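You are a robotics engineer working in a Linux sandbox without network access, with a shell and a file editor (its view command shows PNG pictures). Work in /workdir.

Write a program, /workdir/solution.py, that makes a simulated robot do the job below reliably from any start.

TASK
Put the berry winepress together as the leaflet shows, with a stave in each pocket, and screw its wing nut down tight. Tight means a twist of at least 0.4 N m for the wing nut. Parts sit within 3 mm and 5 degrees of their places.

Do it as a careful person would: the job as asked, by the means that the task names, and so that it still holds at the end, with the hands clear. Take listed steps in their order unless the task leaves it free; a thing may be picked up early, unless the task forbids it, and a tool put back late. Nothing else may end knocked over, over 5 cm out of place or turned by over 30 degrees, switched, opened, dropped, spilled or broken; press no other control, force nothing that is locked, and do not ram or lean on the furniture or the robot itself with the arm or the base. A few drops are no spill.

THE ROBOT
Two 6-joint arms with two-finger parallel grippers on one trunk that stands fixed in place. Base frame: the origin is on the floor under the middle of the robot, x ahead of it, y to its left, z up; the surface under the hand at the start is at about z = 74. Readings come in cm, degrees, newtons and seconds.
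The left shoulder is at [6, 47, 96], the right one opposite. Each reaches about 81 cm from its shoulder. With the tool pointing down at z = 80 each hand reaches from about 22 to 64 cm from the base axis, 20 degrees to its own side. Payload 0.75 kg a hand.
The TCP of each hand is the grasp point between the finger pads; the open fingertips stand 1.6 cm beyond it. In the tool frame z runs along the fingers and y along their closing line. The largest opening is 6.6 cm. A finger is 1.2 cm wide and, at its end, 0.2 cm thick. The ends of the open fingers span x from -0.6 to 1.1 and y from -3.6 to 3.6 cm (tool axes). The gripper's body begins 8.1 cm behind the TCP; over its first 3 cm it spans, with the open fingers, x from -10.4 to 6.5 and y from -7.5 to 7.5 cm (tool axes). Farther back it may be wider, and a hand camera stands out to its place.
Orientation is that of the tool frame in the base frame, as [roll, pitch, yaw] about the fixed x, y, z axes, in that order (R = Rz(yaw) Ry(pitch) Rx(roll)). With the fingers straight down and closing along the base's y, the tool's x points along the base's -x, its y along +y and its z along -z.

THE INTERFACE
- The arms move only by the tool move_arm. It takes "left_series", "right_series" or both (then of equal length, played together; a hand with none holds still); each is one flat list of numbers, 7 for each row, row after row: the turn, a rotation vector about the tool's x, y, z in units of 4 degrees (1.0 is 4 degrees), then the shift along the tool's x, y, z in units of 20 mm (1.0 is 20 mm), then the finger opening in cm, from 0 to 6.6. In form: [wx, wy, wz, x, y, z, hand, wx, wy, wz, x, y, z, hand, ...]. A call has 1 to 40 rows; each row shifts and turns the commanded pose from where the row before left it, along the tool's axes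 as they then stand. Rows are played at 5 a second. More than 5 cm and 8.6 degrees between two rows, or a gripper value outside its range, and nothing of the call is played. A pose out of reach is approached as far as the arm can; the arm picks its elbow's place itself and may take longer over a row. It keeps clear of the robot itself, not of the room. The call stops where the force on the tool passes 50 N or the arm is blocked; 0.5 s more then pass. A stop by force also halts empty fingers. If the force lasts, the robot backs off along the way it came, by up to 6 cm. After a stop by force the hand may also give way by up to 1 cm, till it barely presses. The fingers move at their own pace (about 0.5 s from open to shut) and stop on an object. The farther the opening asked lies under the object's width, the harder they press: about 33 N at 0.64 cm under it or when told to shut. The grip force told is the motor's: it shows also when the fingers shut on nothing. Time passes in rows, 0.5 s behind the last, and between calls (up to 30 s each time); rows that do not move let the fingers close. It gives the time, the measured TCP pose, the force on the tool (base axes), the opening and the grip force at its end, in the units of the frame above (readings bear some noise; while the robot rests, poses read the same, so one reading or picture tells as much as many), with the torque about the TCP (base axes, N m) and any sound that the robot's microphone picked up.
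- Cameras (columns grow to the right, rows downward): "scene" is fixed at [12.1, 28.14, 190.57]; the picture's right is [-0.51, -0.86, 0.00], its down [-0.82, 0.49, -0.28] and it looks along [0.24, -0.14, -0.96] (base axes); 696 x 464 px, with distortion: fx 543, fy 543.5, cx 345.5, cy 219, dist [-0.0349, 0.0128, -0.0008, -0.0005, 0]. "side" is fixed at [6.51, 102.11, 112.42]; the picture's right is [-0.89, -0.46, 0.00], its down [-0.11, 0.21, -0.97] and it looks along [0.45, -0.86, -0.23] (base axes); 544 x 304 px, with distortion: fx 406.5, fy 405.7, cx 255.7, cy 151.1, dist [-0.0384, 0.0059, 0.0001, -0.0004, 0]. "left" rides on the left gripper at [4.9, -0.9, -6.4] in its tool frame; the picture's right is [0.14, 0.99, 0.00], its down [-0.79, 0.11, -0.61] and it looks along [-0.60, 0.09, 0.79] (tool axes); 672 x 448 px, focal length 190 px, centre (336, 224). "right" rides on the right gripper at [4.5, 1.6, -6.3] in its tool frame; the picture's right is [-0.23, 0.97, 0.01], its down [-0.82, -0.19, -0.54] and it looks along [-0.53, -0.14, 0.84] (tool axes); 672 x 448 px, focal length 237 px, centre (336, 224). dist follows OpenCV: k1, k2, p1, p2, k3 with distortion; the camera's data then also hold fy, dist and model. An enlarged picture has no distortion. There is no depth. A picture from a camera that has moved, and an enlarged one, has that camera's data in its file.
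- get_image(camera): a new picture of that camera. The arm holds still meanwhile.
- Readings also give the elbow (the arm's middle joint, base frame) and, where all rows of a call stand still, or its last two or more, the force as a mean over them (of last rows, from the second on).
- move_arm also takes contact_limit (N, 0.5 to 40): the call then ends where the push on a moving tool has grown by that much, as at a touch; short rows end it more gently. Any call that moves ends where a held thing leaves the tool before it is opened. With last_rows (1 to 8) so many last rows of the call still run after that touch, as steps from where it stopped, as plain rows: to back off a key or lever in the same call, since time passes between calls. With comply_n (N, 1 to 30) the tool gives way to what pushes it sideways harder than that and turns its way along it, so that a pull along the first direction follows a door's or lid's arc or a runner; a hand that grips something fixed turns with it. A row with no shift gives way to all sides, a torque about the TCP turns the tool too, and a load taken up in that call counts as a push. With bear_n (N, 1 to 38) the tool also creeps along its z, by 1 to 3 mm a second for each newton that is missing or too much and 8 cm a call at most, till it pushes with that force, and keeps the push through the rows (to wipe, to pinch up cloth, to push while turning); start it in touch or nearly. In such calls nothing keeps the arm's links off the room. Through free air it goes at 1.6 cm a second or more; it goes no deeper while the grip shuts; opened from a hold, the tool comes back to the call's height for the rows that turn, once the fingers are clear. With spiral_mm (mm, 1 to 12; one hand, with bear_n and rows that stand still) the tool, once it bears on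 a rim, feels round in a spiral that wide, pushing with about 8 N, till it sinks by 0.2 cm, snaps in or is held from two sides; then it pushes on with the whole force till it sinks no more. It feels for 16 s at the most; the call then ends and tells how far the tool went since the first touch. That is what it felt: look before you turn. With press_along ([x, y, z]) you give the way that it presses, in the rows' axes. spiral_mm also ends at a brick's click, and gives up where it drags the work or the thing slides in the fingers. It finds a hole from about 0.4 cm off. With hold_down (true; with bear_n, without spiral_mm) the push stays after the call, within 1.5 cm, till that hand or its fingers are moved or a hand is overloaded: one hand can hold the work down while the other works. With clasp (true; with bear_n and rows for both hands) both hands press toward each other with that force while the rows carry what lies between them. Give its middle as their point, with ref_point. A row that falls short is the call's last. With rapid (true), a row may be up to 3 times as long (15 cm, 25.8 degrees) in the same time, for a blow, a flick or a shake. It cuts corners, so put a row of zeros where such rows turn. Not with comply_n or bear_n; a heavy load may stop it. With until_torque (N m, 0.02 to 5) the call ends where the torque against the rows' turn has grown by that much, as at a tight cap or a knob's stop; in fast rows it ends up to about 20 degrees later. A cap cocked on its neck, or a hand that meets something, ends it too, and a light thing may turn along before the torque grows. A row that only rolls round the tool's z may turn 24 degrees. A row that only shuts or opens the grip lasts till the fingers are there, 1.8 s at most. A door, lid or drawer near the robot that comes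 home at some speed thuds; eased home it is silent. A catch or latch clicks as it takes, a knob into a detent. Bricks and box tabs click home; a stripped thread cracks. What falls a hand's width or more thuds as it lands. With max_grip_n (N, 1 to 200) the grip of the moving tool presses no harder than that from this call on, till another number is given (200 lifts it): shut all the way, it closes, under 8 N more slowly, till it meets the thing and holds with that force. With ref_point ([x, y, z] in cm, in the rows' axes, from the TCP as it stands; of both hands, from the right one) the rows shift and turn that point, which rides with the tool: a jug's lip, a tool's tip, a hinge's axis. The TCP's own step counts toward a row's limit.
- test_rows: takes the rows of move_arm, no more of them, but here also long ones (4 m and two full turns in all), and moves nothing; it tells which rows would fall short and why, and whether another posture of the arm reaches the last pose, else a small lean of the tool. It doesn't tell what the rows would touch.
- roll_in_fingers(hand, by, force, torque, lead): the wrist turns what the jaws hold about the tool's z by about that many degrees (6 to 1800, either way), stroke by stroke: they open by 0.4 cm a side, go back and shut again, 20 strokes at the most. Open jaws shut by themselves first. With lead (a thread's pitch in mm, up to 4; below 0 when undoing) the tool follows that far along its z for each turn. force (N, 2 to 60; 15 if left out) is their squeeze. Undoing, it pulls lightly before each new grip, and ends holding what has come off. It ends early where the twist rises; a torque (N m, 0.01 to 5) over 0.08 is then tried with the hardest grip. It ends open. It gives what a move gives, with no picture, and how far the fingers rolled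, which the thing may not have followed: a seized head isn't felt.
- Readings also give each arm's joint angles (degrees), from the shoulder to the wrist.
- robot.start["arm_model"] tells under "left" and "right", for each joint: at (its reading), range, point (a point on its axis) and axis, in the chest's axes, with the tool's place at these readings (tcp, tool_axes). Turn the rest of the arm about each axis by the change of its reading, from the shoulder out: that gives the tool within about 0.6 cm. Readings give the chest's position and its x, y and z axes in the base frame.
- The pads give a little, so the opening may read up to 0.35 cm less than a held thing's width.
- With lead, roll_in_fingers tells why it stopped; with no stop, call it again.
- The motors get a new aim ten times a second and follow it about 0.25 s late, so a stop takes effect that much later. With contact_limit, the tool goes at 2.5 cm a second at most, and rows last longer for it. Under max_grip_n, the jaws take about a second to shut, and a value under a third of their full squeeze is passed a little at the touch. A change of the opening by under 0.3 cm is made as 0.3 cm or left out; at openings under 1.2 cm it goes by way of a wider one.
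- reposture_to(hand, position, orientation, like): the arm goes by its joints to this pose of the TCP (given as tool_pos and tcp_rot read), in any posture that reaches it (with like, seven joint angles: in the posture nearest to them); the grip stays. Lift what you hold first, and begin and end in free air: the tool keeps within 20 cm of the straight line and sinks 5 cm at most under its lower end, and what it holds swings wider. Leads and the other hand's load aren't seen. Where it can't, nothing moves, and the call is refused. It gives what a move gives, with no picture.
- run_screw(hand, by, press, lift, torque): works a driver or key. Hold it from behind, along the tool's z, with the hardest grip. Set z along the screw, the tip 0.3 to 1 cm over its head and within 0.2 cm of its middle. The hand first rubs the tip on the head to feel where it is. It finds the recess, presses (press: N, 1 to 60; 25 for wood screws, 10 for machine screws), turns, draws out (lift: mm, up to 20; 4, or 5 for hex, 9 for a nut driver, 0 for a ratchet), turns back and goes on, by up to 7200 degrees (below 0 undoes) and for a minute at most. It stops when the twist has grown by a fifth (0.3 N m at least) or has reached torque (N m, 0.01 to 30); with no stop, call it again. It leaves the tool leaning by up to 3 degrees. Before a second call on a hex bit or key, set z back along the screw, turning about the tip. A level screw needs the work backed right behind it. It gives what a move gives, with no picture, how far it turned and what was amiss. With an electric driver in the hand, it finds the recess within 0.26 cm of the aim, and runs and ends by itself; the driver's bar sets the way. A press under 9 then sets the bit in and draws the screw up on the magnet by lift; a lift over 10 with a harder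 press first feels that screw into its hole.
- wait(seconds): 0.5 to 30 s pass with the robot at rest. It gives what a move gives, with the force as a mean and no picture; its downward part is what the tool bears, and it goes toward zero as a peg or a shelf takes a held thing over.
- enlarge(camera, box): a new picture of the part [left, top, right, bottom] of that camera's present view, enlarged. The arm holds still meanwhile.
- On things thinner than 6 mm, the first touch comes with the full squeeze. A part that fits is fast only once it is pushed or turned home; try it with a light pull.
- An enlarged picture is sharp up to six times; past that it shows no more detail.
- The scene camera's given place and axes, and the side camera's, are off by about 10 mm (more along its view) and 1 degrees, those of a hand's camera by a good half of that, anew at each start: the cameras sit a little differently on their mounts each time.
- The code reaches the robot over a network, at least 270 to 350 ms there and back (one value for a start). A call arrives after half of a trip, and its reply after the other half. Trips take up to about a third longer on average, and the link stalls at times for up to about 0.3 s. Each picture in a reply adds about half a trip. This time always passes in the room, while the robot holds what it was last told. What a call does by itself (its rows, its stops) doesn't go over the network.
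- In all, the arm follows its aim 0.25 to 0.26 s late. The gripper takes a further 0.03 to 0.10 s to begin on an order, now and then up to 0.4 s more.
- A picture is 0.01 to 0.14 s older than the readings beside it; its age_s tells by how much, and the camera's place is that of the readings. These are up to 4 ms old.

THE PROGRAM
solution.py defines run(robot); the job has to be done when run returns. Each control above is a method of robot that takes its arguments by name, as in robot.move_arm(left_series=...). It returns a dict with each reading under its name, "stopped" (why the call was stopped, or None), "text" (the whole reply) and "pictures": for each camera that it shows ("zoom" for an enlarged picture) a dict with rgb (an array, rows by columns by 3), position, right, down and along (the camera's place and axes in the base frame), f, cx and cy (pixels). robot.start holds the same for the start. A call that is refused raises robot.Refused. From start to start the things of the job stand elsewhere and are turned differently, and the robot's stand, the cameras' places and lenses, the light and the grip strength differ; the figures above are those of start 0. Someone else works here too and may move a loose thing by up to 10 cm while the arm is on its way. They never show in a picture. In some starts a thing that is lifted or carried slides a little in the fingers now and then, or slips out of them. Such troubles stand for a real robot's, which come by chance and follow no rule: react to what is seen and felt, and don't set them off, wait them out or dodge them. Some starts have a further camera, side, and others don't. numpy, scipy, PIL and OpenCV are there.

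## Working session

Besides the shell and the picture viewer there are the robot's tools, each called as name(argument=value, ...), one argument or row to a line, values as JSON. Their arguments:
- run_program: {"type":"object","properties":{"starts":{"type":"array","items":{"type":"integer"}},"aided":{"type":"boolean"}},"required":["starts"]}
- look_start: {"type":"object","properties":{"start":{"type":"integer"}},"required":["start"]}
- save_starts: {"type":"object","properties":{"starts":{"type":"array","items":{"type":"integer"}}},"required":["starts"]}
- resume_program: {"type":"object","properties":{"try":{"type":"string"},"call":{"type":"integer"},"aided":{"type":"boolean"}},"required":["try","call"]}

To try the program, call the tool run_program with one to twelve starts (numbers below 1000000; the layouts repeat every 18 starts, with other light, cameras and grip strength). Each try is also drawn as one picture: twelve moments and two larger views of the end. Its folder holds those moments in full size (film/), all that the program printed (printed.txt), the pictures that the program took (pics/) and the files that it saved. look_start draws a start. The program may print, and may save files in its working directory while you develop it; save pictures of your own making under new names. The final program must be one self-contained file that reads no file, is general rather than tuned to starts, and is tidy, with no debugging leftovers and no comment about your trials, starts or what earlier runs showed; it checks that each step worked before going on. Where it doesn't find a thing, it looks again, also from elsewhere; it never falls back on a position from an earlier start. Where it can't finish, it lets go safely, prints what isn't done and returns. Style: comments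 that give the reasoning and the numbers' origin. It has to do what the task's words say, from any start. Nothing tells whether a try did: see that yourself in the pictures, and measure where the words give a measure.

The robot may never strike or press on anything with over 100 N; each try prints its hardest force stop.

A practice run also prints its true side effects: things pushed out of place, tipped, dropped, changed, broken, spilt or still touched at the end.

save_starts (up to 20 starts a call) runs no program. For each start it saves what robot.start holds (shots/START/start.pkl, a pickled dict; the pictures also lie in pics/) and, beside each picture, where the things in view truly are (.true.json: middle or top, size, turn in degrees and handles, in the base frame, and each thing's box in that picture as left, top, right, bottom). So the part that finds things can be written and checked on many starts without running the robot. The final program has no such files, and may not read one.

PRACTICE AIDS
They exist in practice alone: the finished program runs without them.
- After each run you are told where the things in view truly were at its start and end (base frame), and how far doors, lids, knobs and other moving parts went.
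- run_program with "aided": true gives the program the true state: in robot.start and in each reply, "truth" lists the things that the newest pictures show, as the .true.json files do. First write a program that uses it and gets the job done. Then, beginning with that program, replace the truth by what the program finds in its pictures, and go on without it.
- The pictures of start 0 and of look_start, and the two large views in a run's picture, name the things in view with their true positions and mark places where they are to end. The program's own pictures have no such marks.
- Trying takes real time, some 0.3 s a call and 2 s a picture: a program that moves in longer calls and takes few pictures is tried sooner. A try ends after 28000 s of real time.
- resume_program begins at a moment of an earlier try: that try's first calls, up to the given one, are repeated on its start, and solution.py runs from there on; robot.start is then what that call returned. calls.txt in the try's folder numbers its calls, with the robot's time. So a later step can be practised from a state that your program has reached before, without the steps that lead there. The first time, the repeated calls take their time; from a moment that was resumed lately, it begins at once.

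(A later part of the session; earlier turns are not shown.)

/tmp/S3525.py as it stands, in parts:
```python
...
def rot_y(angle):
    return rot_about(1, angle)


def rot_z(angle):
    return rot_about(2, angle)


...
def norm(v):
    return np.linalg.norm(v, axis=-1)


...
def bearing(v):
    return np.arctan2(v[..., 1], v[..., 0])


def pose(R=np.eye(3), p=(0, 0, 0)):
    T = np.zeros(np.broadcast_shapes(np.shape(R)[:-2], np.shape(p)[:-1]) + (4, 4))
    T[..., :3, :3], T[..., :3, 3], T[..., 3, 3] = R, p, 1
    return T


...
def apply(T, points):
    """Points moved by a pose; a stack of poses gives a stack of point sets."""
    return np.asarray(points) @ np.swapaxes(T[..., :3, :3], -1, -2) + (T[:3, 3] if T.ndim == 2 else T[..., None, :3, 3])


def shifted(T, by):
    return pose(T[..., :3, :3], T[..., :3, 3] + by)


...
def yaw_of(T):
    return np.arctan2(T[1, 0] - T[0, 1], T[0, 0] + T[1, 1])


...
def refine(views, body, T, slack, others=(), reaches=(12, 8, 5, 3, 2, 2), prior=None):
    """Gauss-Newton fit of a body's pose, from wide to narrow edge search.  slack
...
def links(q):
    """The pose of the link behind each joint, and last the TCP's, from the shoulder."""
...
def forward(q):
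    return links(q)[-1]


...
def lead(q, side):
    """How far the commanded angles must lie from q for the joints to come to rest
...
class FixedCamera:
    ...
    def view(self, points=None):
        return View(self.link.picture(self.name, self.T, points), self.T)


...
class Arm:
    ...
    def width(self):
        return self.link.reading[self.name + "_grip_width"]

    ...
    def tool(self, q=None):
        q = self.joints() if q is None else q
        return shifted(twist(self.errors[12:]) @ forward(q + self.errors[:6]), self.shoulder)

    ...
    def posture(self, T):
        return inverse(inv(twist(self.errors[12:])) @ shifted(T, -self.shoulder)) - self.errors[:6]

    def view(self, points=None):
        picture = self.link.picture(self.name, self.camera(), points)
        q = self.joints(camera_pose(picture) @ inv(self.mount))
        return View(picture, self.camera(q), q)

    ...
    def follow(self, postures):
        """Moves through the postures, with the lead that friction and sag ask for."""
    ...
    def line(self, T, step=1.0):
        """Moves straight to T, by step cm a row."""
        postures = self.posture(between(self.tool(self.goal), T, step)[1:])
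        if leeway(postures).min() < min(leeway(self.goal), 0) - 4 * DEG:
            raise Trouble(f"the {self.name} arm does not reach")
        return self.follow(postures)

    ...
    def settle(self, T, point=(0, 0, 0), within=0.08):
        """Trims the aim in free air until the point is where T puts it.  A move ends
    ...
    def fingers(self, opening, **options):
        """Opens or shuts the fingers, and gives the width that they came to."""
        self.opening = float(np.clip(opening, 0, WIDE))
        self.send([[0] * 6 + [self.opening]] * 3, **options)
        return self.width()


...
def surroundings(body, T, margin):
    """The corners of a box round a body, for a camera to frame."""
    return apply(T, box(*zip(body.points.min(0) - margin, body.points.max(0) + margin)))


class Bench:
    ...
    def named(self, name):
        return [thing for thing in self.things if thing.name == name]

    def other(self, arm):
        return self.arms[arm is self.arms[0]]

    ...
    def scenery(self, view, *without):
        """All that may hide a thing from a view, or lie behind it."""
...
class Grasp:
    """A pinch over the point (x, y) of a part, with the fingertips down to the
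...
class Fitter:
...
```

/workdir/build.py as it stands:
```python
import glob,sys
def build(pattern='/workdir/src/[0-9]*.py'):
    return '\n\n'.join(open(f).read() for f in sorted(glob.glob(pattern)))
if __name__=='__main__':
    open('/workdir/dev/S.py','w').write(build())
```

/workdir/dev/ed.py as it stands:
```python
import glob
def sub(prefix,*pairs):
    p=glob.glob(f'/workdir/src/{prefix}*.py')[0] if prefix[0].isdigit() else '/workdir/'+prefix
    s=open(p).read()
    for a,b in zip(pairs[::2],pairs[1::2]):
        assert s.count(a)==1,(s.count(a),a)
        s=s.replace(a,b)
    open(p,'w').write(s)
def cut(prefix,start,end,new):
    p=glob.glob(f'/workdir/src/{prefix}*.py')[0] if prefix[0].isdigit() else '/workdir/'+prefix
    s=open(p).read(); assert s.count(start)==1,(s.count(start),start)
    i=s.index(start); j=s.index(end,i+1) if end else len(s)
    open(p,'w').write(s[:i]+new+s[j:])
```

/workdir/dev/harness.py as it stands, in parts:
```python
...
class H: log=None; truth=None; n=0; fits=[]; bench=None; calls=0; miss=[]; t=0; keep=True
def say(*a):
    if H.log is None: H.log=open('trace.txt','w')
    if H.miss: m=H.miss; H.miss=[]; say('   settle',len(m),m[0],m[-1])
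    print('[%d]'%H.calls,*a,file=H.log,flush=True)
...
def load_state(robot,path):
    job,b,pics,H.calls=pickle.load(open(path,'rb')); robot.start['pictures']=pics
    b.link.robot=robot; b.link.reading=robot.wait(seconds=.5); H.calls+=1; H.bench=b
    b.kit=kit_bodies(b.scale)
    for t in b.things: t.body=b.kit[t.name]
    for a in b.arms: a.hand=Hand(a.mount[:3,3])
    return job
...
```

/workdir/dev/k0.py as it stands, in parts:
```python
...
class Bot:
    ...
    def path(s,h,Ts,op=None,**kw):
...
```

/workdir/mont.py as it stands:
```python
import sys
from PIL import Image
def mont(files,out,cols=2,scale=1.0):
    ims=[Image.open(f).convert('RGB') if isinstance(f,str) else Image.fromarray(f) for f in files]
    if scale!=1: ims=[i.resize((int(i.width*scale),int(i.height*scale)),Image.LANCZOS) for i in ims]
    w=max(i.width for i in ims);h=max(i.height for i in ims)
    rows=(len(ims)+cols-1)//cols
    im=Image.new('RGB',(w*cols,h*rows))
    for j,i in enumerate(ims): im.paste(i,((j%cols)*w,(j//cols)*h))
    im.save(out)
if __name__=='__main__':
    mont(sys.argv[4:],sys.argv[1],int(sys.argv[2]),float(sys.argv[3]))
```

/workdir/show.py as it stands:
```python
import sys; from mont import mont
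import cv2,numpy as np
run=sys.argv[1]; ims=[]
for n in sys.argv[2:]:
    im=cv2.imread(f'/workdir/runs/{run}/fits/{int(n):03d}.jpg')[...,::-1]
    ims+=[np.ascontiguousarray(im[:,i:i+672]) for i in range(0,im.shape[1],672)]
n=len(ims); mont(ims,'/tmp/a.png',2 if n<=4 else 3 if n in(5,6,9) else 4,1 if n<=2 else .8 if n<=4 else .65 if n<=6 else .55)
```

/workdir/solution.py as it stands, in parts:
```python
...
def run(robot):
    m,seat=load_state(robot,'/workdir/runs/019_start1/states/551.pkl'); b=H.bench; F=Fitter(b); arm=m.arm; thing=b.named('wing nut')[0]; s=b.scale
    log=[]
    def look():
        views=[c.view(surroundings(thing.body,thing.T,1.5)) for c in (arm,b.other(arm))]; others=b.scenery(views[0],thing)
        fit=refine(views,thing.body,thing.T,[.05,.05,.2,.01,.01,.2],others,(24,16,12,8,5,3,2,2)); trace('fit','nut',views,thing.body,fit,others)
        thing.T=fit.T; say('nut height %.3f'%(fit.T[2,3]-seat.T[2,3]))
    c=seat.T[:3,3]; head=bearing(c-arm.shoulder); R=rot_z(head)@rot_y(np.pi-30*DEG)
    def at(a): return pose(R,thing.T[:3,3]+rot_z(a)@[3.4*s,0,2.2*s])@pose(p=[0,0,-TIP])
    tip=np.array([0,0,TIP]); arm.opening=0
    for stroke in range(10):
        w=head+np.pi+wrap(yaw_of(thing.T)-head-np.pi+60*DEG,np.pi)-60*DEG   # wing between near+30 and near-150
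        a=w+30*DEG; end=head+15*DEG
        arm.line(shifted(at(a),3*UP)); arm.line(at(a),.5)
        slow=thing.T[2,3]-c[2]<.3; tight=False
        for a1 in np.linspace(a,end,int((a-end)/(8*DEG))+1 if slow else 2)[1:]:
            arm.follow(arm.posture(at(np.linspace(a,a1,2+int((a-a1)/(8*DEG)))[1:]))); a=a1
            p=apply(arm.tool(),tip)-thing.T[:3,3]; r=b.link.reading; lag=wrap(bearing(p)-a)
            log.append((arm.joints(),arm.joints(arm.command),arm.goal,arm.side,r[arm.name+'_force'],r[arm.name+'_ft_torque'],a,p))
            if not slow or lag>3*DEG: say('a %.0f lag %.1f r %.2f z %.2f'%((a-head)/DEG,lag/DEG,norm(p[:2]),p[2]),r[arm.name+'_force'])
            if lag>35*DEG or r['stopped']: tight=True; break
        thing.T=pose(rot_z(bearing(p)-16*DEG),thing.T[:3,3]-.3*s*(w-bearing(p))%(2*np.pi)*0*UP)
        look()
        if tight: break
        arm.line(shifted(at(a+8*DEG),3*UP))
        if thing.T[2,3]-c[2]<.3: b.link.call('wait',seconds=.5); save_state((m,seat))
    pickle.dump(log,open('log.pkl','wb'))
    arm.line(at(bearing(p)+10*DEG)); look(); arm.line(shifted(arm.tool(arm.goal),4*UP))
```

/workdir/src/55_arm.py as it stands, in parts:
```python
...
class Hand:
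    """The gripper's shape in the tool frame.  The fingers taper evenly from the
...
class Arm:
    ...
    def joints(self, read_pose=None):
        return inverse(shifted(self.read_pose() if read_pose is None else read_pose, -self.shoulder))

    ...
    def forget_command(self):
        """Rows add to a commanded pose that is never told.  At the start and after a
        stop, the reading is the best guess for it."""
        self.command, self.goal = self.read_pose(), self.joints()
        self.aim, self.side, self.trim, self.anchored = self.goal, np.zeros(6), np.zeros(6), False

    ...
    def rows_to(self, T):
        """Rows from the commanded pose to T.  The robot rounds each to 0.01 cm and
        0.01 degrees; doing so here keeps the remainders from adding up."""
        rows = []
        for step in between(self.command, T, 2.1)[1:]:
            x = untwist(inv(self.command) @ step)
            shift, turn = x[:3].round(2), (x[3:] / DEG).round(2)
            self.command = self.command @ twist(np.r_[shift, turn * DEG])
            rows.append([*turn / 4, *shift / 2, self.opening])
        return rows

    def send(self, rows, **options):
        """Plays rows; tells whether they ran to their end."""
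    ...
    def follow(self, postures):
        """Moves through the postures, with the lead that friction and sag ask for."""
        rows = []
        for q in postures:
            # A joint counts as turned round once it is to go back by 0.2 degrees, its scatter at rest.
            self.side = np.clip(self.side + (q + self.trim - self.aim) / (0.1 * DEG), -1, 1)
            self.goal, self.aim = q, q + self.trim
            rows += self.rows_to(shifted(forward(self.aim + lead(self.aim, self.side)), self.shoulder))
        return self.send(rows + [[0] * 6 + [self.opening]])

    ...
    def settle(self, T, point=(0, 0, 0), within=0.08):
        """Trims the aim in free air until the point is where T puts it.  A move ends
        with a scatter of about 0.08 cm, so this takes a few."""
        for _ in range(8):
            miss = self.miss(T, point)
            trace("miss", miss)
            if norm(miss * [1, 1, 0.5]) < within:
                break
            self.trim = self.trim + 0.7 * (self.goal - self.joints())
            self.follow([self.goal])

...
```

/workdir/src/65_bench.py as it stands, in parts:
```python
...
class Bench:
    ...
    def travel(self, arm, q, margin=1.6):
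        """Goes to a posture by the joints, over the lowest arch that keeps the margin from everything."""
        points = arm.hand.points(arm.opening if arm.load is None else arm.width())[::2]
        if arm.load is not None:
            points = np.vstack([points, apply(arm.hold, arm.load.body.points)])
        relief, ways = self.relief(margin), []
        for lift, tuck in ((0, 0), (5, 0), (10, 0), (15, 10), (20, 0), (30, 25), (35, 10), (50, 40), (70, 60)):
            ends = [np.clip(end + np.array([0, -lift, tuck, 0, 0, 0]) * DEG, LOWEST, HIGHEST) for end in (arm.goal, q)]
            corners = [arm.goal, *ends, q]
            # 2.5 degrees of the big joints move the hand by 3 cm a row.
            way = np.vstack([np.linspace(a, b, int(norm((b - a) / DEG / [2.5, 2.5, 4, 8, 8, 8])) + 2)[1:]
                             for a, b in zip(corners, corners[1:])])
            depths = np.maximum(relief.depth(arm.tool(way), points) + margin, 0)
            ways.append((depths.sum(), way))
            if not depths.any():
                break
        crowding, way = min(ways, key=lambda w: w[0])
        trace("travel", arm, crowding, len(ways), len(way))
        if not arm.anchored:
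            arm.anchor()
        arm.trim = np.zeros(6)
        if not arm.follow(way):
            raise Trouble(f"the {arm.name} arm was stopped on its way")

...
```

```bash
cd /workdir/dev && python3 - <<'EOF'
from dv import *
for q,c,g,side,f,t,a,p in pickle.load(open('../runs/020_start1/log.pkl','rb')): print((q/DEG).round(),(q-g)/DEG,(c-q)/DEG,side,t)
EOF
cd ..; python3 show.py 020_start1 2 5
```

```text
[40. 38. 62. -1. 51. -2.] [ 0.35 -0.77 -0.1  -0.02  0.16  0.23] [-0.49 -0.36 -0.75  0.18 -0.2  -0.3 ] [-1.  1. -1.  1.  1. -1.] [0.11, -0.24, 0.0]
[40. 38. 62. -1. 51. -2.] [ 0.23 -0.85  0.14  0.39 -0.09 -0.04] [-0.36 -0.29 -0.97 -0.23  0.04 -0.02] [-1.  1. -1.  1.  1. -1.] [0.15, -0.27, 0.02]
[40. 38. 62. -1. 50. -2.] [ 0.3  -0.89  0.22  0.17 -0.44  0.09] [-0.42 -0.26 -1.03 -0.02  0.38 -0.15] [-1.  1. -1.  1.  1. -1.] [0.16, -0.28, 0.01]
[40. 38. 62. -1. 50. -3.] [ 0.31 -0.9   0.24  0.28 -0.36 -0.16] [-0.43 -0.24 -1.08 -0.13  0.31  0.09] [-1.  1. -1.  1.  1. -1.] [0.13, -0.25, 0.01]
[40. 38. 62. -1. 51. -2.] [ 0.02 -0.77 -0.55  0.2   0.6  -0.03] [-0.15 -0.37 -0.28 -0.04 -0.66 -0.04] [-1.  1. -1.  1.  1. -1.] [0.11, -0.22, -0.03]
[40. 38. 62. -1. 51. -2.] [ 0.2  -0.94 -0.28  0.03  0.42  0.33] [-0.33 -0.19 -0.56  0.13 -0.46 -0.4 ] [-1.  1. -1.  1.  1. -1.] [0.14, -0.22, -0.01]
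[40. 38. 63. -1. 50. -3.] [ 0.22 -0.9   0.31  0.47 -0.32 -0.18] [-0.34 -0.24 -1.14 -0.31  0.27  0.12] [-1.  1. -1.  1.  1. -1.] [0.13, -0.25, -0.02]
[40. 38. 62. -1. 50. -2.] [ 0.28 -0.72 -0.24  0.36  0.16  0.02] [-0.4  -0.42 -0.58 -0.21 -0.22 -0.08] [-1.  1. -1.  1.  1. -1.] [0.13, -0.24, 0.0]
[40. 38. 62. -1. 50. -2.] [ 0.3  -0.69 -0.41  0.22  0.29 -0.05] [-0.42 -0.45 -0.4  -0.07 -0.36 -0.01] [-1.  1. -1.  1.  1. -1.] [-0.02, -0.07, -0.01]
[40. 38. 63. -1. 49. -2.] [ 0.35 -0.66 -0.04  0.11 -0.12 -0.01] [-0.47 -0.49 -0.79  0.04  0.07 -0.05] [-1.  1. -1.  1.  1. -1.] [0.12, -0.22, 0.03]
```

View /tmp/a.png

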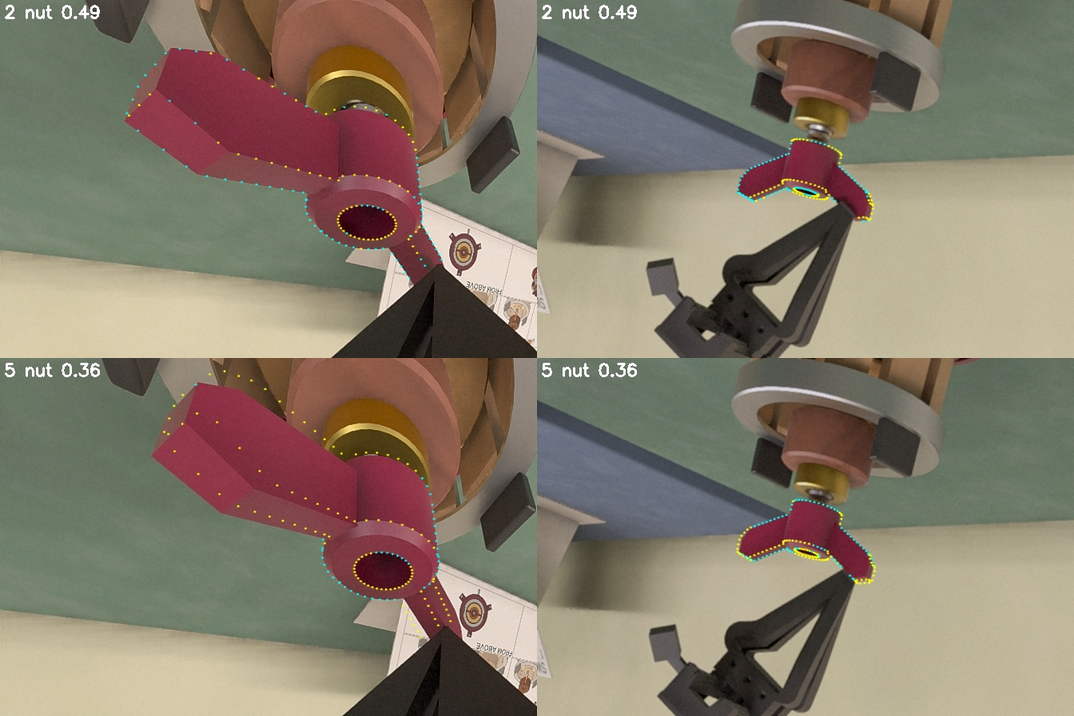

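```bash
cd /workdir/dev && cp ../src/55_arm.py /tmp/55_old.py && python3 - <<'EOF'
from ed import *
sub('55','self.aim, self.side, self.trim, self.anchored = self.goal, np.zeros(6), np.zeros(6), False','self.side, self.trim, self.anchored = np.zeros(6), np.zeros((2, 6)), False')
cut('55','        rows = []\n        for q in postures:','        return self.send(rows +','''        rows, self.goal = [], self.joints()
        for q in postures:
            # A joint counts as turned round once it is to go back by 0.2 degrees, its scatter at rest.
            self.side, self.goal = np.clip(self.side + (q - self.goal) / (0.1 * DEG), -1, 1), q
            aim = q + lead(q, self.side) + self.trim[0] + self.side * self.trim[1]
            rows += self.rows_to(shifted(forward(aim), self.shoulder))
''')
sub('55','self.trim = self.trim + 0.7 * (self.goal - self.joints())','self.trim += 0.35 * (self.goal - self.joints()) * [np.ones(6), self.side]')
sub('65','arm.trim = np.zeros(6)','arm.trim[:] = 0')
sub('dev/harness.py','a.hand=Hand(a.mount[:3,3])','a.hand=Hand(a.mount[:3,3]); a.trim=np.zeros((2,6))')
sub('solution.py','019_start1/states/551','020_start1/states/613')
EOF
```

```text
(no output)
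```

resume_program(
  try="020_start1",
  call=613,
)

```text
start 1: the program ran to its end; ended at 1536 s after 126 calls; force stops 1, the hardest at 50 N; side effects: none; picture: runs/021_start1/film.png
truly, at the start (base frame, cm): stave middle [37.8, 27.4, 78.8], turned 85.0 degrees; stave middle [37.5, 23.6, 78.8], turned 85.0 degrees; stave middle [37.2, 19.7, 78.8], turned -97.0 degrees; stave middle [36.8, 15.9, 78.8], turned 85.0 degrees; stave middle [36.5, 12.1, 78.8], turned 85.0 degrees; stave middle [44.5, -25.7, 78.8], turned 62.0 degrees; stave middle [42.7, -29.1, 78.8], turned 62.0 degrees; stave middle [40.9, -32.5, 78.8], turned 62.0 degrees; stave middle [39.2, -35.9, 78.8], turned 62.0 degrees; stave middle [37.4, -39.3, 78.8], turned -116.0 degrees; drain disc middle [54.4, 26.0, 75.1], turned 180.0 degrees; pressing plate middle [36.9, 3.3, 75.9], turned 47.0 degrees; spacer block middle [34.7, -52.1, 75.5], turned -76.0 degrees; thrust collar middle [54.0, -24.8, 74.8], turned -112.0 degrees; hoop middle [58.4, 7.2, 75.9], turned 90.0 degrees; wing nut middle [61.8, -48.5, 75.8], turned -71.0 degrees
truly, at the end (base frame, cm): stave middle [56.3, -5.8, 81.3], turned -44.0 degrees; stave middle [48.2, -10.2, 81.3], turned 100.0 degrees; stave middle [50.7, -5.0, 81.3], turned -152.0 degrees; stave middle [53.6, -4.5, 81.3], turned -8.0 degrees; stave middle [57.3, -11.4, 81.3], turned 64.0 degrees; stave middle [48.6, -7.2, 81.3], turned -116.0 degrees; stave middle [52.3, -13.9, 81.3], turned 172.0 degrees; stave middle [55.2, -13.5, 81.3], turned -152.0 degrees; stave middle [49.6, -12.8, 81.3], turned -44.0 degrees; drain disc middle [52.9, -9.3, 80.5], turned -143.0 degrees; pressing plate middle [52.9, -9.3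, 83.0], turned -50.0 degrees; spacer block middle [52.8, -9.3, 86.0], turned 66.0 degrees; thrust collar middle [52.9, -9.4, 87.8], turned -135.0 degrees; hoop middle [53.0, -9.2, 85.7], turned 81.0 degrees; wing nut middle [52.9, -9.3, 90.0], turned 88.0 degrees; stave stand middle [40.5, -33.0, 75.4], turned -118.0 degrees
```

```bash
cd /workdir; cat runs/021_start1/trace.txt | cut -c1-200 | grep -v "  fit"
```

```text
[619] a 197 lag 4.5 r 3.35 z 2.11 [15.5, 10.7, -1.5]
[620] a 189 lag 4.4 r 3.30 z 2.15 [15.6, 9.4, -1.4]
[621] a 181 lag 5.5 r 3.23 z 2.13 [13.8, 7.6, -1.2]
[622] a 172 lag 5.3 r 3.20 z 2.19 [10.1, 5.9, -0.1]
[623] a 164 lag 3.8 r 3.19 z 2.23 [-10.2, -10.7, -1.3]
[624] a 156 lag 4.6 r 3.17 z 2.24 [-11.0, -12.1, 0.3]
[625] a 147 lag 4.3 r 3.10 z 2.22 [-12.2, -12.8, -0.9]
[627] a 131 lag 3.6 r 3.03 z 2.20 [-11.1, -13.8, -1.7]
[640] a 23 lag 4.2 r 3.41 z 2.22 [-18.7, -13.9, -1.3]
[641] a 15 lag 5.9 r 3.42 z 2.25 [-19.0, -12.7, -1.9]
[643] nut height 0.180
[645] state saved at t 1404.0
[649] a 201 lag 4.1 r 3.29 z 2.12 [17.0, 10.5, -1.5]
[650] a 193 lag 4.9 r 3.27 z 2.13 [16.1, 10.2, -1.4]
[652] a 177 lag 6.6 r 3.26 z 2.15 [11.0, 5.6, -1.6]
[653] a 169 lag 6.1 r 3.23 z 2.18 [-3.0, -4.8, -1.3]
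[654] a 161 lag 5.0 r 3.29 z 2.19 [-9.3, -10.0, 0.5]
[655] a 153 lag 4.0 r 3.23 z 2.19 [-12.8, -13.2, -1.0]
[656] a 145 lag 4.5 r 3.20 z 2.20 [-12.5, -12.9, -1.5]
[668] a 47 lag 3.3 r 3.35 z 2.22 [-16.6, -14.0, -0.9]
[669] a 39 lag 3.9 r 3.35 z 2.23 [-17.1, -14.4, -2.2]
[671] a 23 lag 4.8 r 3.35 z 2.32 [-18.7, -13.1, -1.8]
[672] a 15 lag 5.7 r 3.37 z 2.31 [-18.0, -13.3, -1.4]
[674] nut height 0.083
[676] state saved at t 1447.8
[681] a 194 lag 4.2 r 3.39 z 2.17 [15.4, 9.5, -1.2]
[682] a 185 lag 4.3 r 3.32 z 2.15 [14.6, 10.4, -0.5]
[683] a 177 lag 4.9 r 3.27 z 2.15 [2.4, -0.3, -2.7]
[684] a 169 lag 4.2 r 3.21 z 2.23 [-11.8, -12.0, -0.9]
[685] a 161 lag 3.6 r 3.20 z 2.24 [-11.9, -12.7, -1.1]
[686] a 153 lag 4.5 r 3.15 z 2.25 [-10.9, -11.3, -1.2]
[687] a 145 lag 5.4 r 3.12 z 2.27 [-12.1, -12.9, -1.4]
[688] a 137 lag 3.9 r 3.08 z 2.25 [-11.8, -13.8, -2.6]
[689] a 129 lag 3.5 r 3.14 z 2.23 [-12.2, -13.5, -1.2]
[699] a 47 lag 3.4 r 3.35 z 2.20 [-17.2, -12.6, -2.5]
[702] a 23 lag 4.0 r 3.40 z 2.26 [-17.1, -13.5, -1.8]
[703] a 15 lag 5.5 r 3.39 z 2.26 [-18.4, -13.9, -1.0]
[705] nut height 0.022
[707] state saved at t 1491.8
[711] a 201 lag 3.5 r 3.29 z 2.04 [16.1, 9.9, -1.6]
[717] a 153 lag 3.3 r 3.16 z 2.21 [-12.4, -13.3, -1.5]
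[718] a 145 lag 5.0 r 3.13 z 2.20 [-9.7, -12.7, 0.0]
[719] a 136 lag 3.8 r 3.07 z 2.25 [-12.2, -12.7, -1.7]
[727] a 72 lag 3.9 r 3.47 z 2.20 [-18.3, -13.9, -1.0]
[728] a 64 lag 6.4 r 3.56 z 2.09 [-23.0, -18.1, -0.8]
[729] a 55 lag 11.5 r 3.72 z 2.03 [-25.3, -19.1, -0.3]
[730] a 47 lag 17.6 r 3.91 z 1.97 [-28.2, -18.7, -0.5]
[731] a 39 lag 23.0 r 3.90 z 1.98 [-32.0, -21.3, 2.4]
[732] a 31 lag 28.9 r 3.92 z 1.95 [-40.4, -26.9, 1.8]
[733] !! move_arm stopped in row 3 (right hand): the force on the tool passed its limit at 50 N (the readings are from after the stop); the commanded pose is now the measured one ['stops so far: 1, th
[733] a 23 lag 37.0 r 4.07 z 1.99 [-0.6, 0.4, -2.1]
[735] nut height -0.049
[736] !! move_arm None ['stops so far: 1, the hardest at 50 N'] [[-1.3, -0.3, -0.8], [16.2, 14.4, -0.3]]
[738] nut height -0.069
[739] !! move_arm None ['stops so far: 1, the hardest at 50 N'] [[-1.0, -1.7, -0.4], [-0.4, -1.7, -8.2]]
```

```bash
cd /workdir/dev && grep -m1 '!!' ../runs/021_start1/trace.txt; grep "  fit" ../runs/021_start1/trace.txt | tail -3; cat > m_k.py <<'EOF'
from dv import *
L=pickle.load(open('../runs/021_start1/log.pkl','rb'))[:-1]
def jac(q):
    P=links(q); p=P[-1][:3,3]
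    return np.array([np.r_[np.cross(T[:3,a],(p-T[:3,3])/100),T[:3,a]] for T,a in zip(P,JOINT_AXES)])
D=np.array([(c-q-lead(q,0))/DEG for q,c,*_ in L]); tau=np.array([jac(l[0])@np.r_[l[4],l[5]] for l in L])
for j in range(6):
    k=np.polyfit(D[:,j],tau[:,j],1); print(j,k,np.std(tau[:,j]-np.polyval(k,D[:,j])).round(3),np.std(tau[:,j]).round(3))
for l,d,t in list(zip(L,D,tau))[-10:]: print('%.1f'%(bearing(l[7])/DEG),d,t)
print()
for l,d,t in list(zip(L,D,tau))[-34:-24:2]: print('%.1f'%(bearing(l[7])/DEG),d,t)
EOF
python3 m_k.py
```

```text
[733] !! move_arm stopped in row 3 (right hand): the force on the tool passed its limit at 50 N (the readings are from after the stop); the commanded pose is now the measured one ['stops so far: 1, the hardest at 50 N', 'stopped in row 3 (right hand): the force on the tool passed its limit at 50 N (the readings are from after the stop); the commanded pose is now the measured one'] [[-1.7, -2.0, -0.8], [-0.6, 0.4, -2.1]]
[705]   fit 3 nut wing nut 0.51 303 [53.15 -9.12 88.55] yaw 46.3 lean 0.0 sd [0.02 0.02 0.01]
[735]   fit 4 nut wing nut 0.51 196 [53.15 -9.12 88.48] yaw 87.9 lean 0.1 sd [0.02 0.03 0.02]
[738]   fit 5 nut wing nut 0.61 283 [53.14 -9.13 88.46] yaw 88.0 lean 0.1 sd [0.02 0.03 0.02]
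0 [-2.59 -0.08] 0.342 1.09
1 [0.4  0.87] 0.494 0.61
2 [-6.58  1.44] 2.34 3.941
3 [-0.1   0.01] 0.238 0.239
4 [1.14 2.13] 2.493 2.525
5 [0.01 0.01] 0.032 0.032
143.0 [ 0.2   1.17 -0.47 -0.19  0.21  0.48] [-0.53  1.5   5.58 -0.01  3.3   0.01]
135.4 [ 0.2   1.25 -0.57 -0.2   0.23  0.49] [-0.75  1.59  5.43 -0.05  3.2   0.01]
128.2 [ 0.13  1.36 -0.74 -0.15  0.29  0.36] [ 0.03  1.95  5.9   0.11  3.46 -0.01]
118.6 [-0.09  1.28 -0.59 -0.05  0.42  0.14] [0.38 1.24 4.96 0.16 3.02 0.01]
114.4 [-0.35  1.37 -0.74 -0.09  0.08 -0.03] [1.12 1.31 5.98 0.43 3.81 0.03]
108.8 [-0.52  1.25 -0.66 -0.05 -0.2  -0.27] [1.11 1.52 7.47 0.38 4.95 0.  ]
105.8 [-0.82  1.36 -0.85 -0.04 -0.43 -0.44] [1.57 1.37 7.84 0.46 5.37 0.01]
103.8 [-1.15  1.52 -1.19 -0.19 -0.44 -0.45] [ 3.04  1.6   8.33  0.73  5.71 -0.07]
101.1 [-1.33  1.66 -1.31 -0.35 -0.78 -0.85] [ 3.22 -0.09  8.16  0.85  6.17  0.08]
98.9 [-1.57  1.72 -1.36 -0.6  -1.1  -0.73] [ 4.07  0.53 10.58  1.09  7.82  0.09]

134.9 [ 0.17  1.09 -0.36 -0.27  0.06  0.26] [-0.79  1.31  5.34  0.01  3.23  0.07]
120.0 [-0.17  1.17 -0.51 -0.19  0.15  0.  ] [ 0.55  1.41  5.35  0.16  3.3  -0.03]
103.2 [-0.16  1.13 -0.38 -0.21  0.06  0.08] [ 0.51  1.65  5.96  0.18  3.78 -0.  ]
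89.6 [-0.25  1.3  -0.67 -0.2   0.19  0.05] [ 1.09  2.11  5.87  0.29  3.62 -0.01]
70.7 [-0.17  1.02 -0.04 -0.16 -0.05  0.02] [ 1.14  1.37  5.47  0.24  3.68 -0.03]
```

```bash
cd /workdir && cat > solution.py <<'EOF'
import sys; sys.path.insert(0,'/workdir/dev')
from harness import *
@guarded
def run(robot):
    m,seat=load_state(robot,'/workdir/runs/021_start1/states/707.pkl'); b=H.bench; F=Fitter(b); arm=m.arm; thing=b.named('wing nut')[0]; s=b.scale
    log=[]
    def look():
        views=[c.view(surroundings(thing.body,thing.T,1.5)) for c in (arm,b.other(arm))]; others=b.scenery(views[0],thing)
        fit=refine(views,thing.body,thing.T,[.05,.05,.2,.01,.01,.2],others,(32,24,16,12,8,5,3,2,2))
        thing.T=fit.T; say('     nut height %.3f yaw %.2f score %.2f'%(fit.T[2,3]-seat.T[2,3],yaw_of(fit.T)/DEG,fit.score))
    c=seat.T[:3,3]; head=bearing(c-arm.shoulder); R=rot_z(head)@rot_y(np.pi-30*DEG)
    def at(a): return pose(R,thing.T[:3,3]+rot_z(a)@[3.4*s,0,2.4*s])@pose(p=[0,0,-TIP])
    tip=np.array([0,0,TIP]); arm.opening=0
    a=head+217*DEG
    arm.line(shifted(at(a),3*UP)); arm.line(at(a),.5)
    arm.follow(arm.posture(at(np.linspace(a,head+82*DEG,20)[1:])))
    p=apply(arm.tool(),tip)-thing.T[:3,3]; thing.T=pose(rot_z(bearing(p)-16*DEG),thing.T[:3,3]); look()
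    for n in (2,2,5,10,15,15,20,25,30,38):
        d=arm.tool()[:3,:3].T@-thing.T[:3,1]
        arm.send([[0]*7]*10,bear_n=n,press_along=d.tolist())
        p=apply(arm.tool(),tip)-thing.T[:3,3]; r=b.link.reading
        say(n,'t %.1f b %.1f r %.2f z %.2f'%(H.t,bearing(p)/DEG,norm(p[:2]),p[2]),r[arm.name+'_force'],r[arm.name+'_ft_torque'])
        thing.T=pose(rot_z(bearing(p)-14*DEG),thing.T[:3,3]); look()
EOF
```

```text
(no output)
```

resume_program(
  try="021_start1",
  call=707,
)

```text
start 1: the program ran to its end; ended at 1542 s after 36 calls; force stops 1, the hardest at 50 N; side effects: none; picture: runs/022_start1/film.png
truly, at the start (base frame, cm): stave middle [37.8, 27.4, 78.8], turned 85.0 degrees; stave middle [37.5, 23.6, 78.8], turned 85.0 degrees; stave middle [37.2, 19.7, 78.8], turned -97.0 degrees; stave middle [36.8, 15.9, 78.8], turned 85.0 degrees; stave middle [36.5, 12.1, 78.8], turned 85.0 degrees; stave middle [44.5, -25.7, 78.8], turned 62.0 degrees; stave middle [42.7, -29.1, 78.8], turned 62.0 degrees; stave middle [40.9, -32.5, 78.8], turned 62.0 degrees; stave middle [39.2, -35.9, 78.8], turned 62.0 degrees; stave middle [37.4, -39.3, 78.8], turned -116.0 degrees; drain disc middle [54.4, 26.0, 75.1], turned 180.0 degrees; pressing plate middle [36.9, 3.3, 75.9], turned 47.0 degrees; spacer block middle [34.7, -52.1, 75.5], turned -76.0 degrees; thrust collar middle [54.0, -24.8, 74.8], turned -112.0 degrees; hoop middle [58.4, 7.2, 75.9], turned 90.0 degrees; wing nut middle [61.8, -48.5, 75.8], turned -71.0 degrees
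truly, at the end (base frame, cm): stave middle [56.3, -5.8, 81.3], turned -44.0 degrees; stave middle [48.2, -10.2, 81.3], turned 100.0 degrees; stave middle [50.7, -5.0, 81.3], turned -152.0 degrees; stave middle [53.6, -4.5, 81.3], turned -8.0 degrees; stave middle [57.3, -11.4, 81.3], turned 64.0 degrees; stave middle [57.6, -8.4, 81.3], turned 100.0 degrees; stave middle [48.6, -7.2, 81.3], turned -116.0 degrees; stave middle [52.3, -13.9, 81.3], turned 172.0 degrees; stave middle [55.2, -13.5, 81.3], turned -152.0 degrees; stave middle [49.6, -12.8, 81.3], turned -44.0 degrees; drain disc middle [52.9, -9.3, 80.5], turned -143.0 degrees; pressing plate middle [52.9, -9.3, 83.0], turned -50.0 degrees; spacer block middle [52.9, -9.3, 86.0], turned 66.0 degrees; thrust collar middle [52.9, -9.4, 87.8], turned -135.0 degrees; hoop middle [53.0, -9.2, 85.7], turned 81.0 degrees; wing nut middle [52.9, -9.3, 90.0], turned 84.0 degrees
```

```bash
cd /workdir; cat runs/022_start1/trace.txt | cut -c1-330
```

```text
[713]      nut height -0.062 yaw 111.30 score 0.41
[714] 2 t 1506.8 b 115.3 r 3.48 z 2.43 [-13.6, -10.5, 0.0] [0.04, -0.17, 0.0]
[716]      nut height -0.058 yaw 104.35 score 0.45
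[717] 2 t 1510.7 b 112.4 r 3.58 z 2.37 [-18.9, -15.2, -1.3] [0.14, -0.2, 0.0]
[719]      nut height -0.054 yaw 102.03 score 0.44
[720] 5 t 1514.5 b 110.5 r 3.65 z 2.36 [-20.9, -16.3, -2.4] [0.16, -0.16, -0.03]
[722]      nut height -0.045 yaw 100.07 score 0.44
[723] 10 t 1518.3 b 104.4 r 3.99 z 2.22 [-26.7, -18.1, -0.6] [0.09, -0.2, 0.02]
[725]      nut height -0.058 yaw 95.91 score 0.53
[726] 15 t 1522.2 b 100.6 r 4.12 z 2.22 [-20.1, -12.9, 4.5] [-0.24, 0.27, -0.09]
[728]      nut height -0.071 yaw 92.53 score 0.52
[729] !! move_arm stopped in row 9 (right hand): the force on the tool passed its limit at 50 N (the readings are from after the stop); the commanded pose is now the measured one ['stops so far: 1, the hardest at 50 N', 'stopped in row 9 (right hand): the force on the tool passed its limit at 50 N (the readings are from after th
[729] 15 t 1525.7 b 95.4 r 4.34 z 2.05 [10.3, 10.2, 1.6] [-0.15, 0.24, -0.03]
[731]      nut height -0.049 yaw 84.18 score 0.55
[732] !! move_arm None ['stops so far: 1, the hardest at 50 N'] [[-1.3, -0.6, 1.1], [-22.2, -17.0, -3.2]]
[732] 20 t 1529.5 b 39.2 r 6.22 z 2.94 [-22.2, -17.0, -3.2] [0.11, -0.29, -0.06]
[734]      nut height -0.067 yaw 22.96 score 0.23
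[735] !! move_arm None ['stops so far: 1, the hardest at 50 N'] [[-0.8, -0.9, 0.1], [25.6, 17.1, -1.2]]
[735] 25 t 1533.4 b -10.6 r 7.60 z 0.78 [25.6, 17.1, -1.2] [-0.24, 0.22, -0.01]
[737]      nut height -0.048 yaw -25.47 score 0.21
[738] !! move_arm None ['stops so far: 1, the hardest at 50 N'] [[-2.4, -1.2, 0.4], [19.1, 10.8, -1.9]]
[738] 30 t 1537.2 b -52.4 r 8.83 z 1.29 [19.1, 10.8, -1.9] [-0.2, 0.24, 0.05]
[740]      nut height -0.048 yaw -63.85 score 0.20
[741] !! move_arm None ['stops so far: 1, the hardest at 50 N'] [[-1.3, -0.8, -1.0], [15.6, 9.2, -2.6]]
[741] 38 t 1541.0 b -88.7 r 9.97 z 1.52 [15.6, 9.2, -2.6] [-0.21, 0.23, 0.06]
[743]      nut height -0.037 yaw -95.69 score 0.47
```

```bash
cd /workdir && python3 - <<'EOF'
import sys; sys.path.insert(0,'dev')
from ed import *
cut('solution.py','    for n in (2,2,5','',"""    arm.line(shifted(at(head+90*DEG),4*UP)); arm.opening=4.6
    G=Grasp(s*np.array([0,0,1.]),0,20*DEG,0,3*s,.8,0); y=108*DEG; c=thing.T[:3,3].copy()
    def g(a): return pose(rot_z(a),c)@G.T
    arm.line(shifted(g(y),5*UP)); arm.settle(shifted(g(y),5*UP),PAD,.15); arm.line(g(y),.5); arm.settle(g(y),PAD,.15); say(arm.fingers(0))
    for k in range(22):
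        y-=4*DEG; arm.follow(arm.posture(g(y+np.array([3,2,1,0])*DEG))); r=b.link.reading
        log.append((arm.joints(),arm.joints(arm.command),arm.goal,arm.side,r[arm.name+'_force'],r[arm.name+'_ft_torque']))
        v=arm.view(surroundings(thing.body,thing.T,1.5)); fit=refine([v],thing.body,thing.T,[.05,.05,.1,.01,.01,.2],b.scenery(v,thing),(32,24,16,12,8,5,3,2,2)); thing.T=fit.T
        say('cmd %.0f hand %.1f nut %.1f (%.2f)'%(y/DEG,yaw_of(arm.tool()@inv(G.T))/DEG,yaw_of(fit.T)/DEG,fit.score),r[arm.name+'_force'],r[arm.name+'_ft_torque'],arm.width(),r[arm.name+'_gripper_force'],(arm.goal-arm.joints())/DEG)
        if r['stopped']: break
    pickle.dump(log,open('log.pkl','wb'))
""")
EOF
```

```text
(no output)
```

resume_program(
  try="021_start1",
  call=707,
)

```text
start 1: the program ran to its end; ended at 1506 s after 7 calls; force stops 0; side effects: none; picture: runs/023_start1/film.png
truly, at the start (base frame, cm): stave middle [37.8, 27.4, 78.8], turned 85.0 degrees; stave middle [37.5, 23.6, 78.8], turned 85.0 degrees; stave middle [37.2, 19.7, 78.8], turned -97.0 degrees; stave middle [36.8, 15.9, 78.8], turned 85.0 degrees; stave middle [36.5, 12.1, 78.8], turned 85.0 degrees; stave middle [44.5, -25.7, 78.8], turned 62.0 degrees; stave middle [42.7, -29.1, 78.8], turned 62.0 degrees; stave middle [40.9, -32.5, 78.8], turned 62.0 degrees; stave middle [39.2, -35.9, 78.8], turned 62.0 degrees; stave middle [37.4, -39.3, 78.8], turned -116.0 degrees; drain disc middle [54.4, 26.0, 75.1], turned 180.0 degrees; pressing plate middle [36.9, 3.3, 75.9], turned 47.0 degrees; spacer block middle [34.7, -52.1, 75.5], turned -76.0 degrees; thrust collar middle [54.0, -24.8, 74.8], turned -112.0 degrees; hoop middle [58.4, 7.2, 75.9], turned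 90.0 degrees; wing nut middle [61.8, -48.5, 75.8], turned -71.0 degrees
truly, at the end (base frame, cm): stave middle [56.3, -5.8, 81.3], turned -44.0 degrees; stave middle [48.2, -10.2, 81.3], turned 100.0 degrees; stave middle [50.7, -5.0, 81.3], turned -152.0 degrees; stave middle [53.6, -4.5, 81.3], turned -8.0 degrees; stave middle [57.3, -11.4, 81.3], turned 64.0 degrees; stave middle [48.6, -7.2, 81.3], turned -116.0 degrees; stave middle [52.3, -13.9, 81.3], turned 172.0 degrees; stave middle [55.2, -13.5, 81.3], turned -152.0 degrees; stave middle [49.6, -12.8, 81.3], turned -44.0 degrees; drain disc middle [52.9, -9.3, 80.5], turned -143.0 degrees; pressing plate middle [52.9, -9.3, 83.0], turned -50.0 degrees; spacer block middle [52.9, -9.3, 86.0], turned 66.0 degrees; thrust collar middle [52.9, -9.4, 87.8], turned -134.0 degrees; hoop middle [53.0, -9.2, 85.7], turned 81.0 degrees; wing nut middle [52.9, -9.3, 90.0], turned 110.0 degrees; stave stand middle [40.5, -33.0, 75.4], turned -118.0 degrees
EXC ^^^^^^^^^
  File "/tmp/S3847.py", line 846, in line
    raise Trouble(f"the {self.name} arm does not reach")
dv.Trouble: the right arm does not reach
```

```bash
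cd /workdir; cat runs/023_start1/trace.txt | cut -c1-250
```

```text
[713]      nut height -0.059 yaw 111.22 score 0.43
[714] Traceback (most recent call last):
  File "/workdir/dev/harness.py", line 52, in run
    try: f(robot)
         ~^^^^^^^
  File "solution.py", line 21, in run
    arm.line(shifted(g(y),5*UP)); arm.settle(shifted(g(y),5*UP),PAD,.15); arm.line(g(y),.5); arm.settle(g(y),PAD,.15); say(arm.fingers(0))
    ~~~~~~~~^^^^^^^^^^^^^^^^^^^^
  File "/tmp/S3847.py", line 846, in line
    raise Trouble(f"the {self.name} arm does not reach")
dv.Trouble: the right arm does not reach
```

```bash
cd /workdir && sed -i 's/0,20\*DEG,0,3\*s,.8,0); y=108\*DEG/0,32*DEG,0,3*s,.8,0); y=102*DEG/' solution.py
```

```text
(no output)
```

resume_program(
  try="021_start1",
  call=707,
)

```text
start 1: the program ran to its end; ended at 1564 s after 52 calls; force stops 0; side effects: hb press wing nut is still touched; picture: runs/024_start1/film.png
truly, at the start (base frame, cm): stave middle [37.8, 27.4, 78.8], turned 85.0 degrees; stave middle [37.5, 23.6, 78.8], turned 85.0 degrees; stave middle [37.2, 19.7, 78.8], turned -97.0 degrees; stave middle [36.8, 15.9, 78.8], turned 85.0 degrees; stave middle [36.5, 12.1, 78.8], turned 85.0 degrees; stave middle [44.5, -25.7, 78.8], turned 62.0 degrees; stave middle [42.7, -29.1, 78.8], turned 62.0 degrees; stave middle [40.9, -32.5, 78.8], turned 62.0 degrees; stave middle [39.2, -35.9, 78.8], turned 62.0 degrees; stave middle [37.4, -39.3, 78.8], turned -116.0 degrees; drain disc middle [54.4, 26.0, 75.1], turned 180.0 degrees; pressing plate middle [36.9, 3.3, 75.9], turned 47.0 degrees; spacer block middle [34.7, -52.1, 75.5], turned -76.0 degrees; thrust collar middle [54.0, -24.8, 74.8], turned -112.0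 degrees; hoop middle [58.4, 7.2, 75.9], turned 90.0 degrees; wing nut middle [61.8, -48.5, 75.8], turned -71.0 degrees
truly, at the end (base frame, cm): stave middle [56.3, -5.8, 81.3], turned -44.0 degrees; stave middle [48.2, -10.2, 81.3], turned 100.0 degrees; stave middle [50.7, -5.0, 81.3], turned -152.0 degrees; stave middle [53.6, -4.5, 81.3], turned -8.0 degrees; stave middle [57.3, -11.4, 81.3], turned 64.0 degrees; stave middle [57.6, -8.4, 81.3], turned 100.0 degrees; stave middle [48.6, -7.2, 81.3], turned -116.0 degrees; stave middle [52.3, -13.9, 81.3], turned 172.0 degrees; stave middle [55.2, -13.5, 81.3], turned -152.0 degrees; drain disc middle [52.9, -9.2, 80.5], turned -143.0 degrees; pressing plate middle [52.9, -9.3, 83.0], turned -50.0 degrees; spacer block middle [52.9, -9.2, 86.0], turned 66.0 degrees; thrust collar middle [52.9, -9.2, 87.8], turned -135.0 degrees; hoop middle [53.0, -9.2, 85.7], turned 81.0 degrees; wing nut middle [52.9, -9.3, 90.0], turned 70.0 degrees; stave stand middle [40.5, -33.0, 75.4], turned -118.0 degrees
```

```bash
cd /workdir; cat runs/024_start1/trace.txt | cut -c1-250
```

```text
[713]      nut height -0.059 yaw 111.18 score 0.43
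[717]    settle 2 [-0.04  0.09  0.12] [ 0.09 -0.01  0.12]
[717] 2.75
[719] cmd 98 hand 98.1 nut 104.0 (0.60) [25.3, 13.2, 1.4] [-0.08, 0.54, 0.3] 2.79 33.2 [-0.01  0.07  0.05 -0.03 -0.11  0.04]
[721] cmd 94 hand 94.5 nut 100.6 (0.63) [18.8, 10.2, 0.1] [-0.08, 0.27, 0.31] 2.79 33.0 [ 0.03 -0.04  0.22 -0.1  -0.28  0.45]
[723] cmd 90 hand 90.4 nut 99.3 (0.59) [21.4, 11.3, 0.4] [-0.06, 0.37, 0.36] 2.77 33.0 [-0.12 -0.01  0.26  0.25 -0.13  0.23]
[725] cmd 86 hand 86.3 nut 99.3 (0.62) [22.5, 13.3, -0.8] [-0.16, 0.29, 0.35] 2.75 33.3 [-0.07  0.15 -0.19 -0.12  0.34  0.5 ]
[727] cmd 82 hand 83.0 nut 97.3 (0.57) [21.3, 9.6, 0.0] [-0.09, 0.35, 0.53] 2.73 33.0 [-0.05 -0.13  0.29 -0.15 -0.11  1.11]
[729] cmd 78 hand 79.3 nut 94.9 (0.54) [22.6, 12.5, -0.9] [-0.05, 0.43, 0.61] 2.73 33.0 [-0.08 -0.08  0.26  0.03 -0.14  1.32]
[731] cmd 74 hand 75.9 nut 93.3 (0.51) [20.0, 12.0, -1.8] [-0.09, 0.14, 0.66] 2.73 33.4 [-0.05 -0.23  0.55 -0.02 -0.44  1.99]
[733] cmd 70 hand 71.7 nut 91.9 (0.47) [19.8, 10.5, 0.0] [-0.05, 0.39, 0.71] 2.77 33.5 [-0.02 -0.2   0.47 -0.09 -0.37  1.88]
[735] cmd 66 hand 67.7 nut 91.7 (0.50) [20.8, 11.9, -1.0] [-0.05, 0.38, 0.54] 2.79 33.2 [-0.05 -0.14  0.37  0.05 -0.27  1.76]
[737] cmd 62 hand 63.3 nut 91.5 (0.57) [14.4, 7.9, -1.7] [-0.04, 0.4, 0.51] 2.81 33.1 [-0.04  0.04  0.13  0.1  -0.13  1.39]
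[739] cmd 58 hand 59.0 nut 91.5 (0.42) [17.8, 10.5, -0.7] [-0.1, 0.38, 0.44] 2.79 33.2 [-0.06  0.01  0.13  0.05  0.02  1.13]
[741] cmd 54 hand 55.2 nut 91.4 (0.44) [17.0, 11.2, -0.1] [-0.27, 0.35, 0.48] 2.79 33.6 [ 0.08  0.01  0.17 -0.35 -0.3   1.53]
[743] cmd 50 hand 51.8 nut 91.0 (0.41) [5.4, 2.7, -6.0] [-0.02, 0.38, 0.73] 2.79 32.9 [ 0.   -0.    0.22 -0.15 -0.16  2.16]
[745] cmd 46 hand 48.2 nut 88.9 (0.40) [19.9, 13.6, -1.4] [-0.08, 0.6, 0.88] 2.77 32.9 [ 0.04 -0.13  0.43 -0.39 -0.26  2.7 ]
[747] cmd 42 hand 44.5 nut 86.2 (0.38) [20.3, 13.5, -1.8] [-0.08, 0.65, 1.04] 2.77 33.2 [-0.03 -0.04  0.24 -0.1   0.05  3.02]
[749] cmd 38 hand 41.1 nut 83.1 (0.36) [15.0, 9.0, -3.5] [-0.02, 0.52, 1.18] 2.77 32.4 [-0.03  0.13 -0.15 -0.05  0.61  3.62]
[751] cmd 34 hand 38.0 nut 80.6 (0.36) [-8.3, -12.1, -2.1] [0.39, 0.27, 1.61] 2.77 32.8 [-0.01  0.09 -0.05 -0.05  0.5   4.67]
[753] cmd 30 hand 34.4 nut 78.1 (0.30) [-7.9, -11.9, -1.3] [0.28, 0.21, 1.74] 2.79 32.8 [-0.1  -0.14  0.5   0.36 -0.24  5.03]
[755] cmd 26 hand 31.0 nut 74.6 (0.38) [-6.9, -12.3, -0.5] [0.28, 0.4, 2.03] 2.79 33.0 [-0.13 -0.02  0.16  0.62  0.22  5.45]
[757] cmd 22 hand 28.0 nut 72.0 (0.55) [-9.6, -12.7, -0.6] [0.23, 0.36, 2.2] 2.81 33.0 [-0.12  0.07 -0.03  0.63  0.45  6.54]
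[758] !! move_arm stopped in row 5 (right hand): the arm was blocked; the commanded pose is now the measured one ['stops so far: 1', 'stopped in row 5 (right hand): the arm was blocked; the commanded pose is now the measured one'] [[-1.1, -1.2, -0.6]
[759] cmd 18 hand 25.7 nut 69.4 (0.53) [-3.0, -3.3, 0.7] [0.07, 0.13, 0.13] 2.79 32.9 [0. 0. 0. 0. 0. 0.]
```

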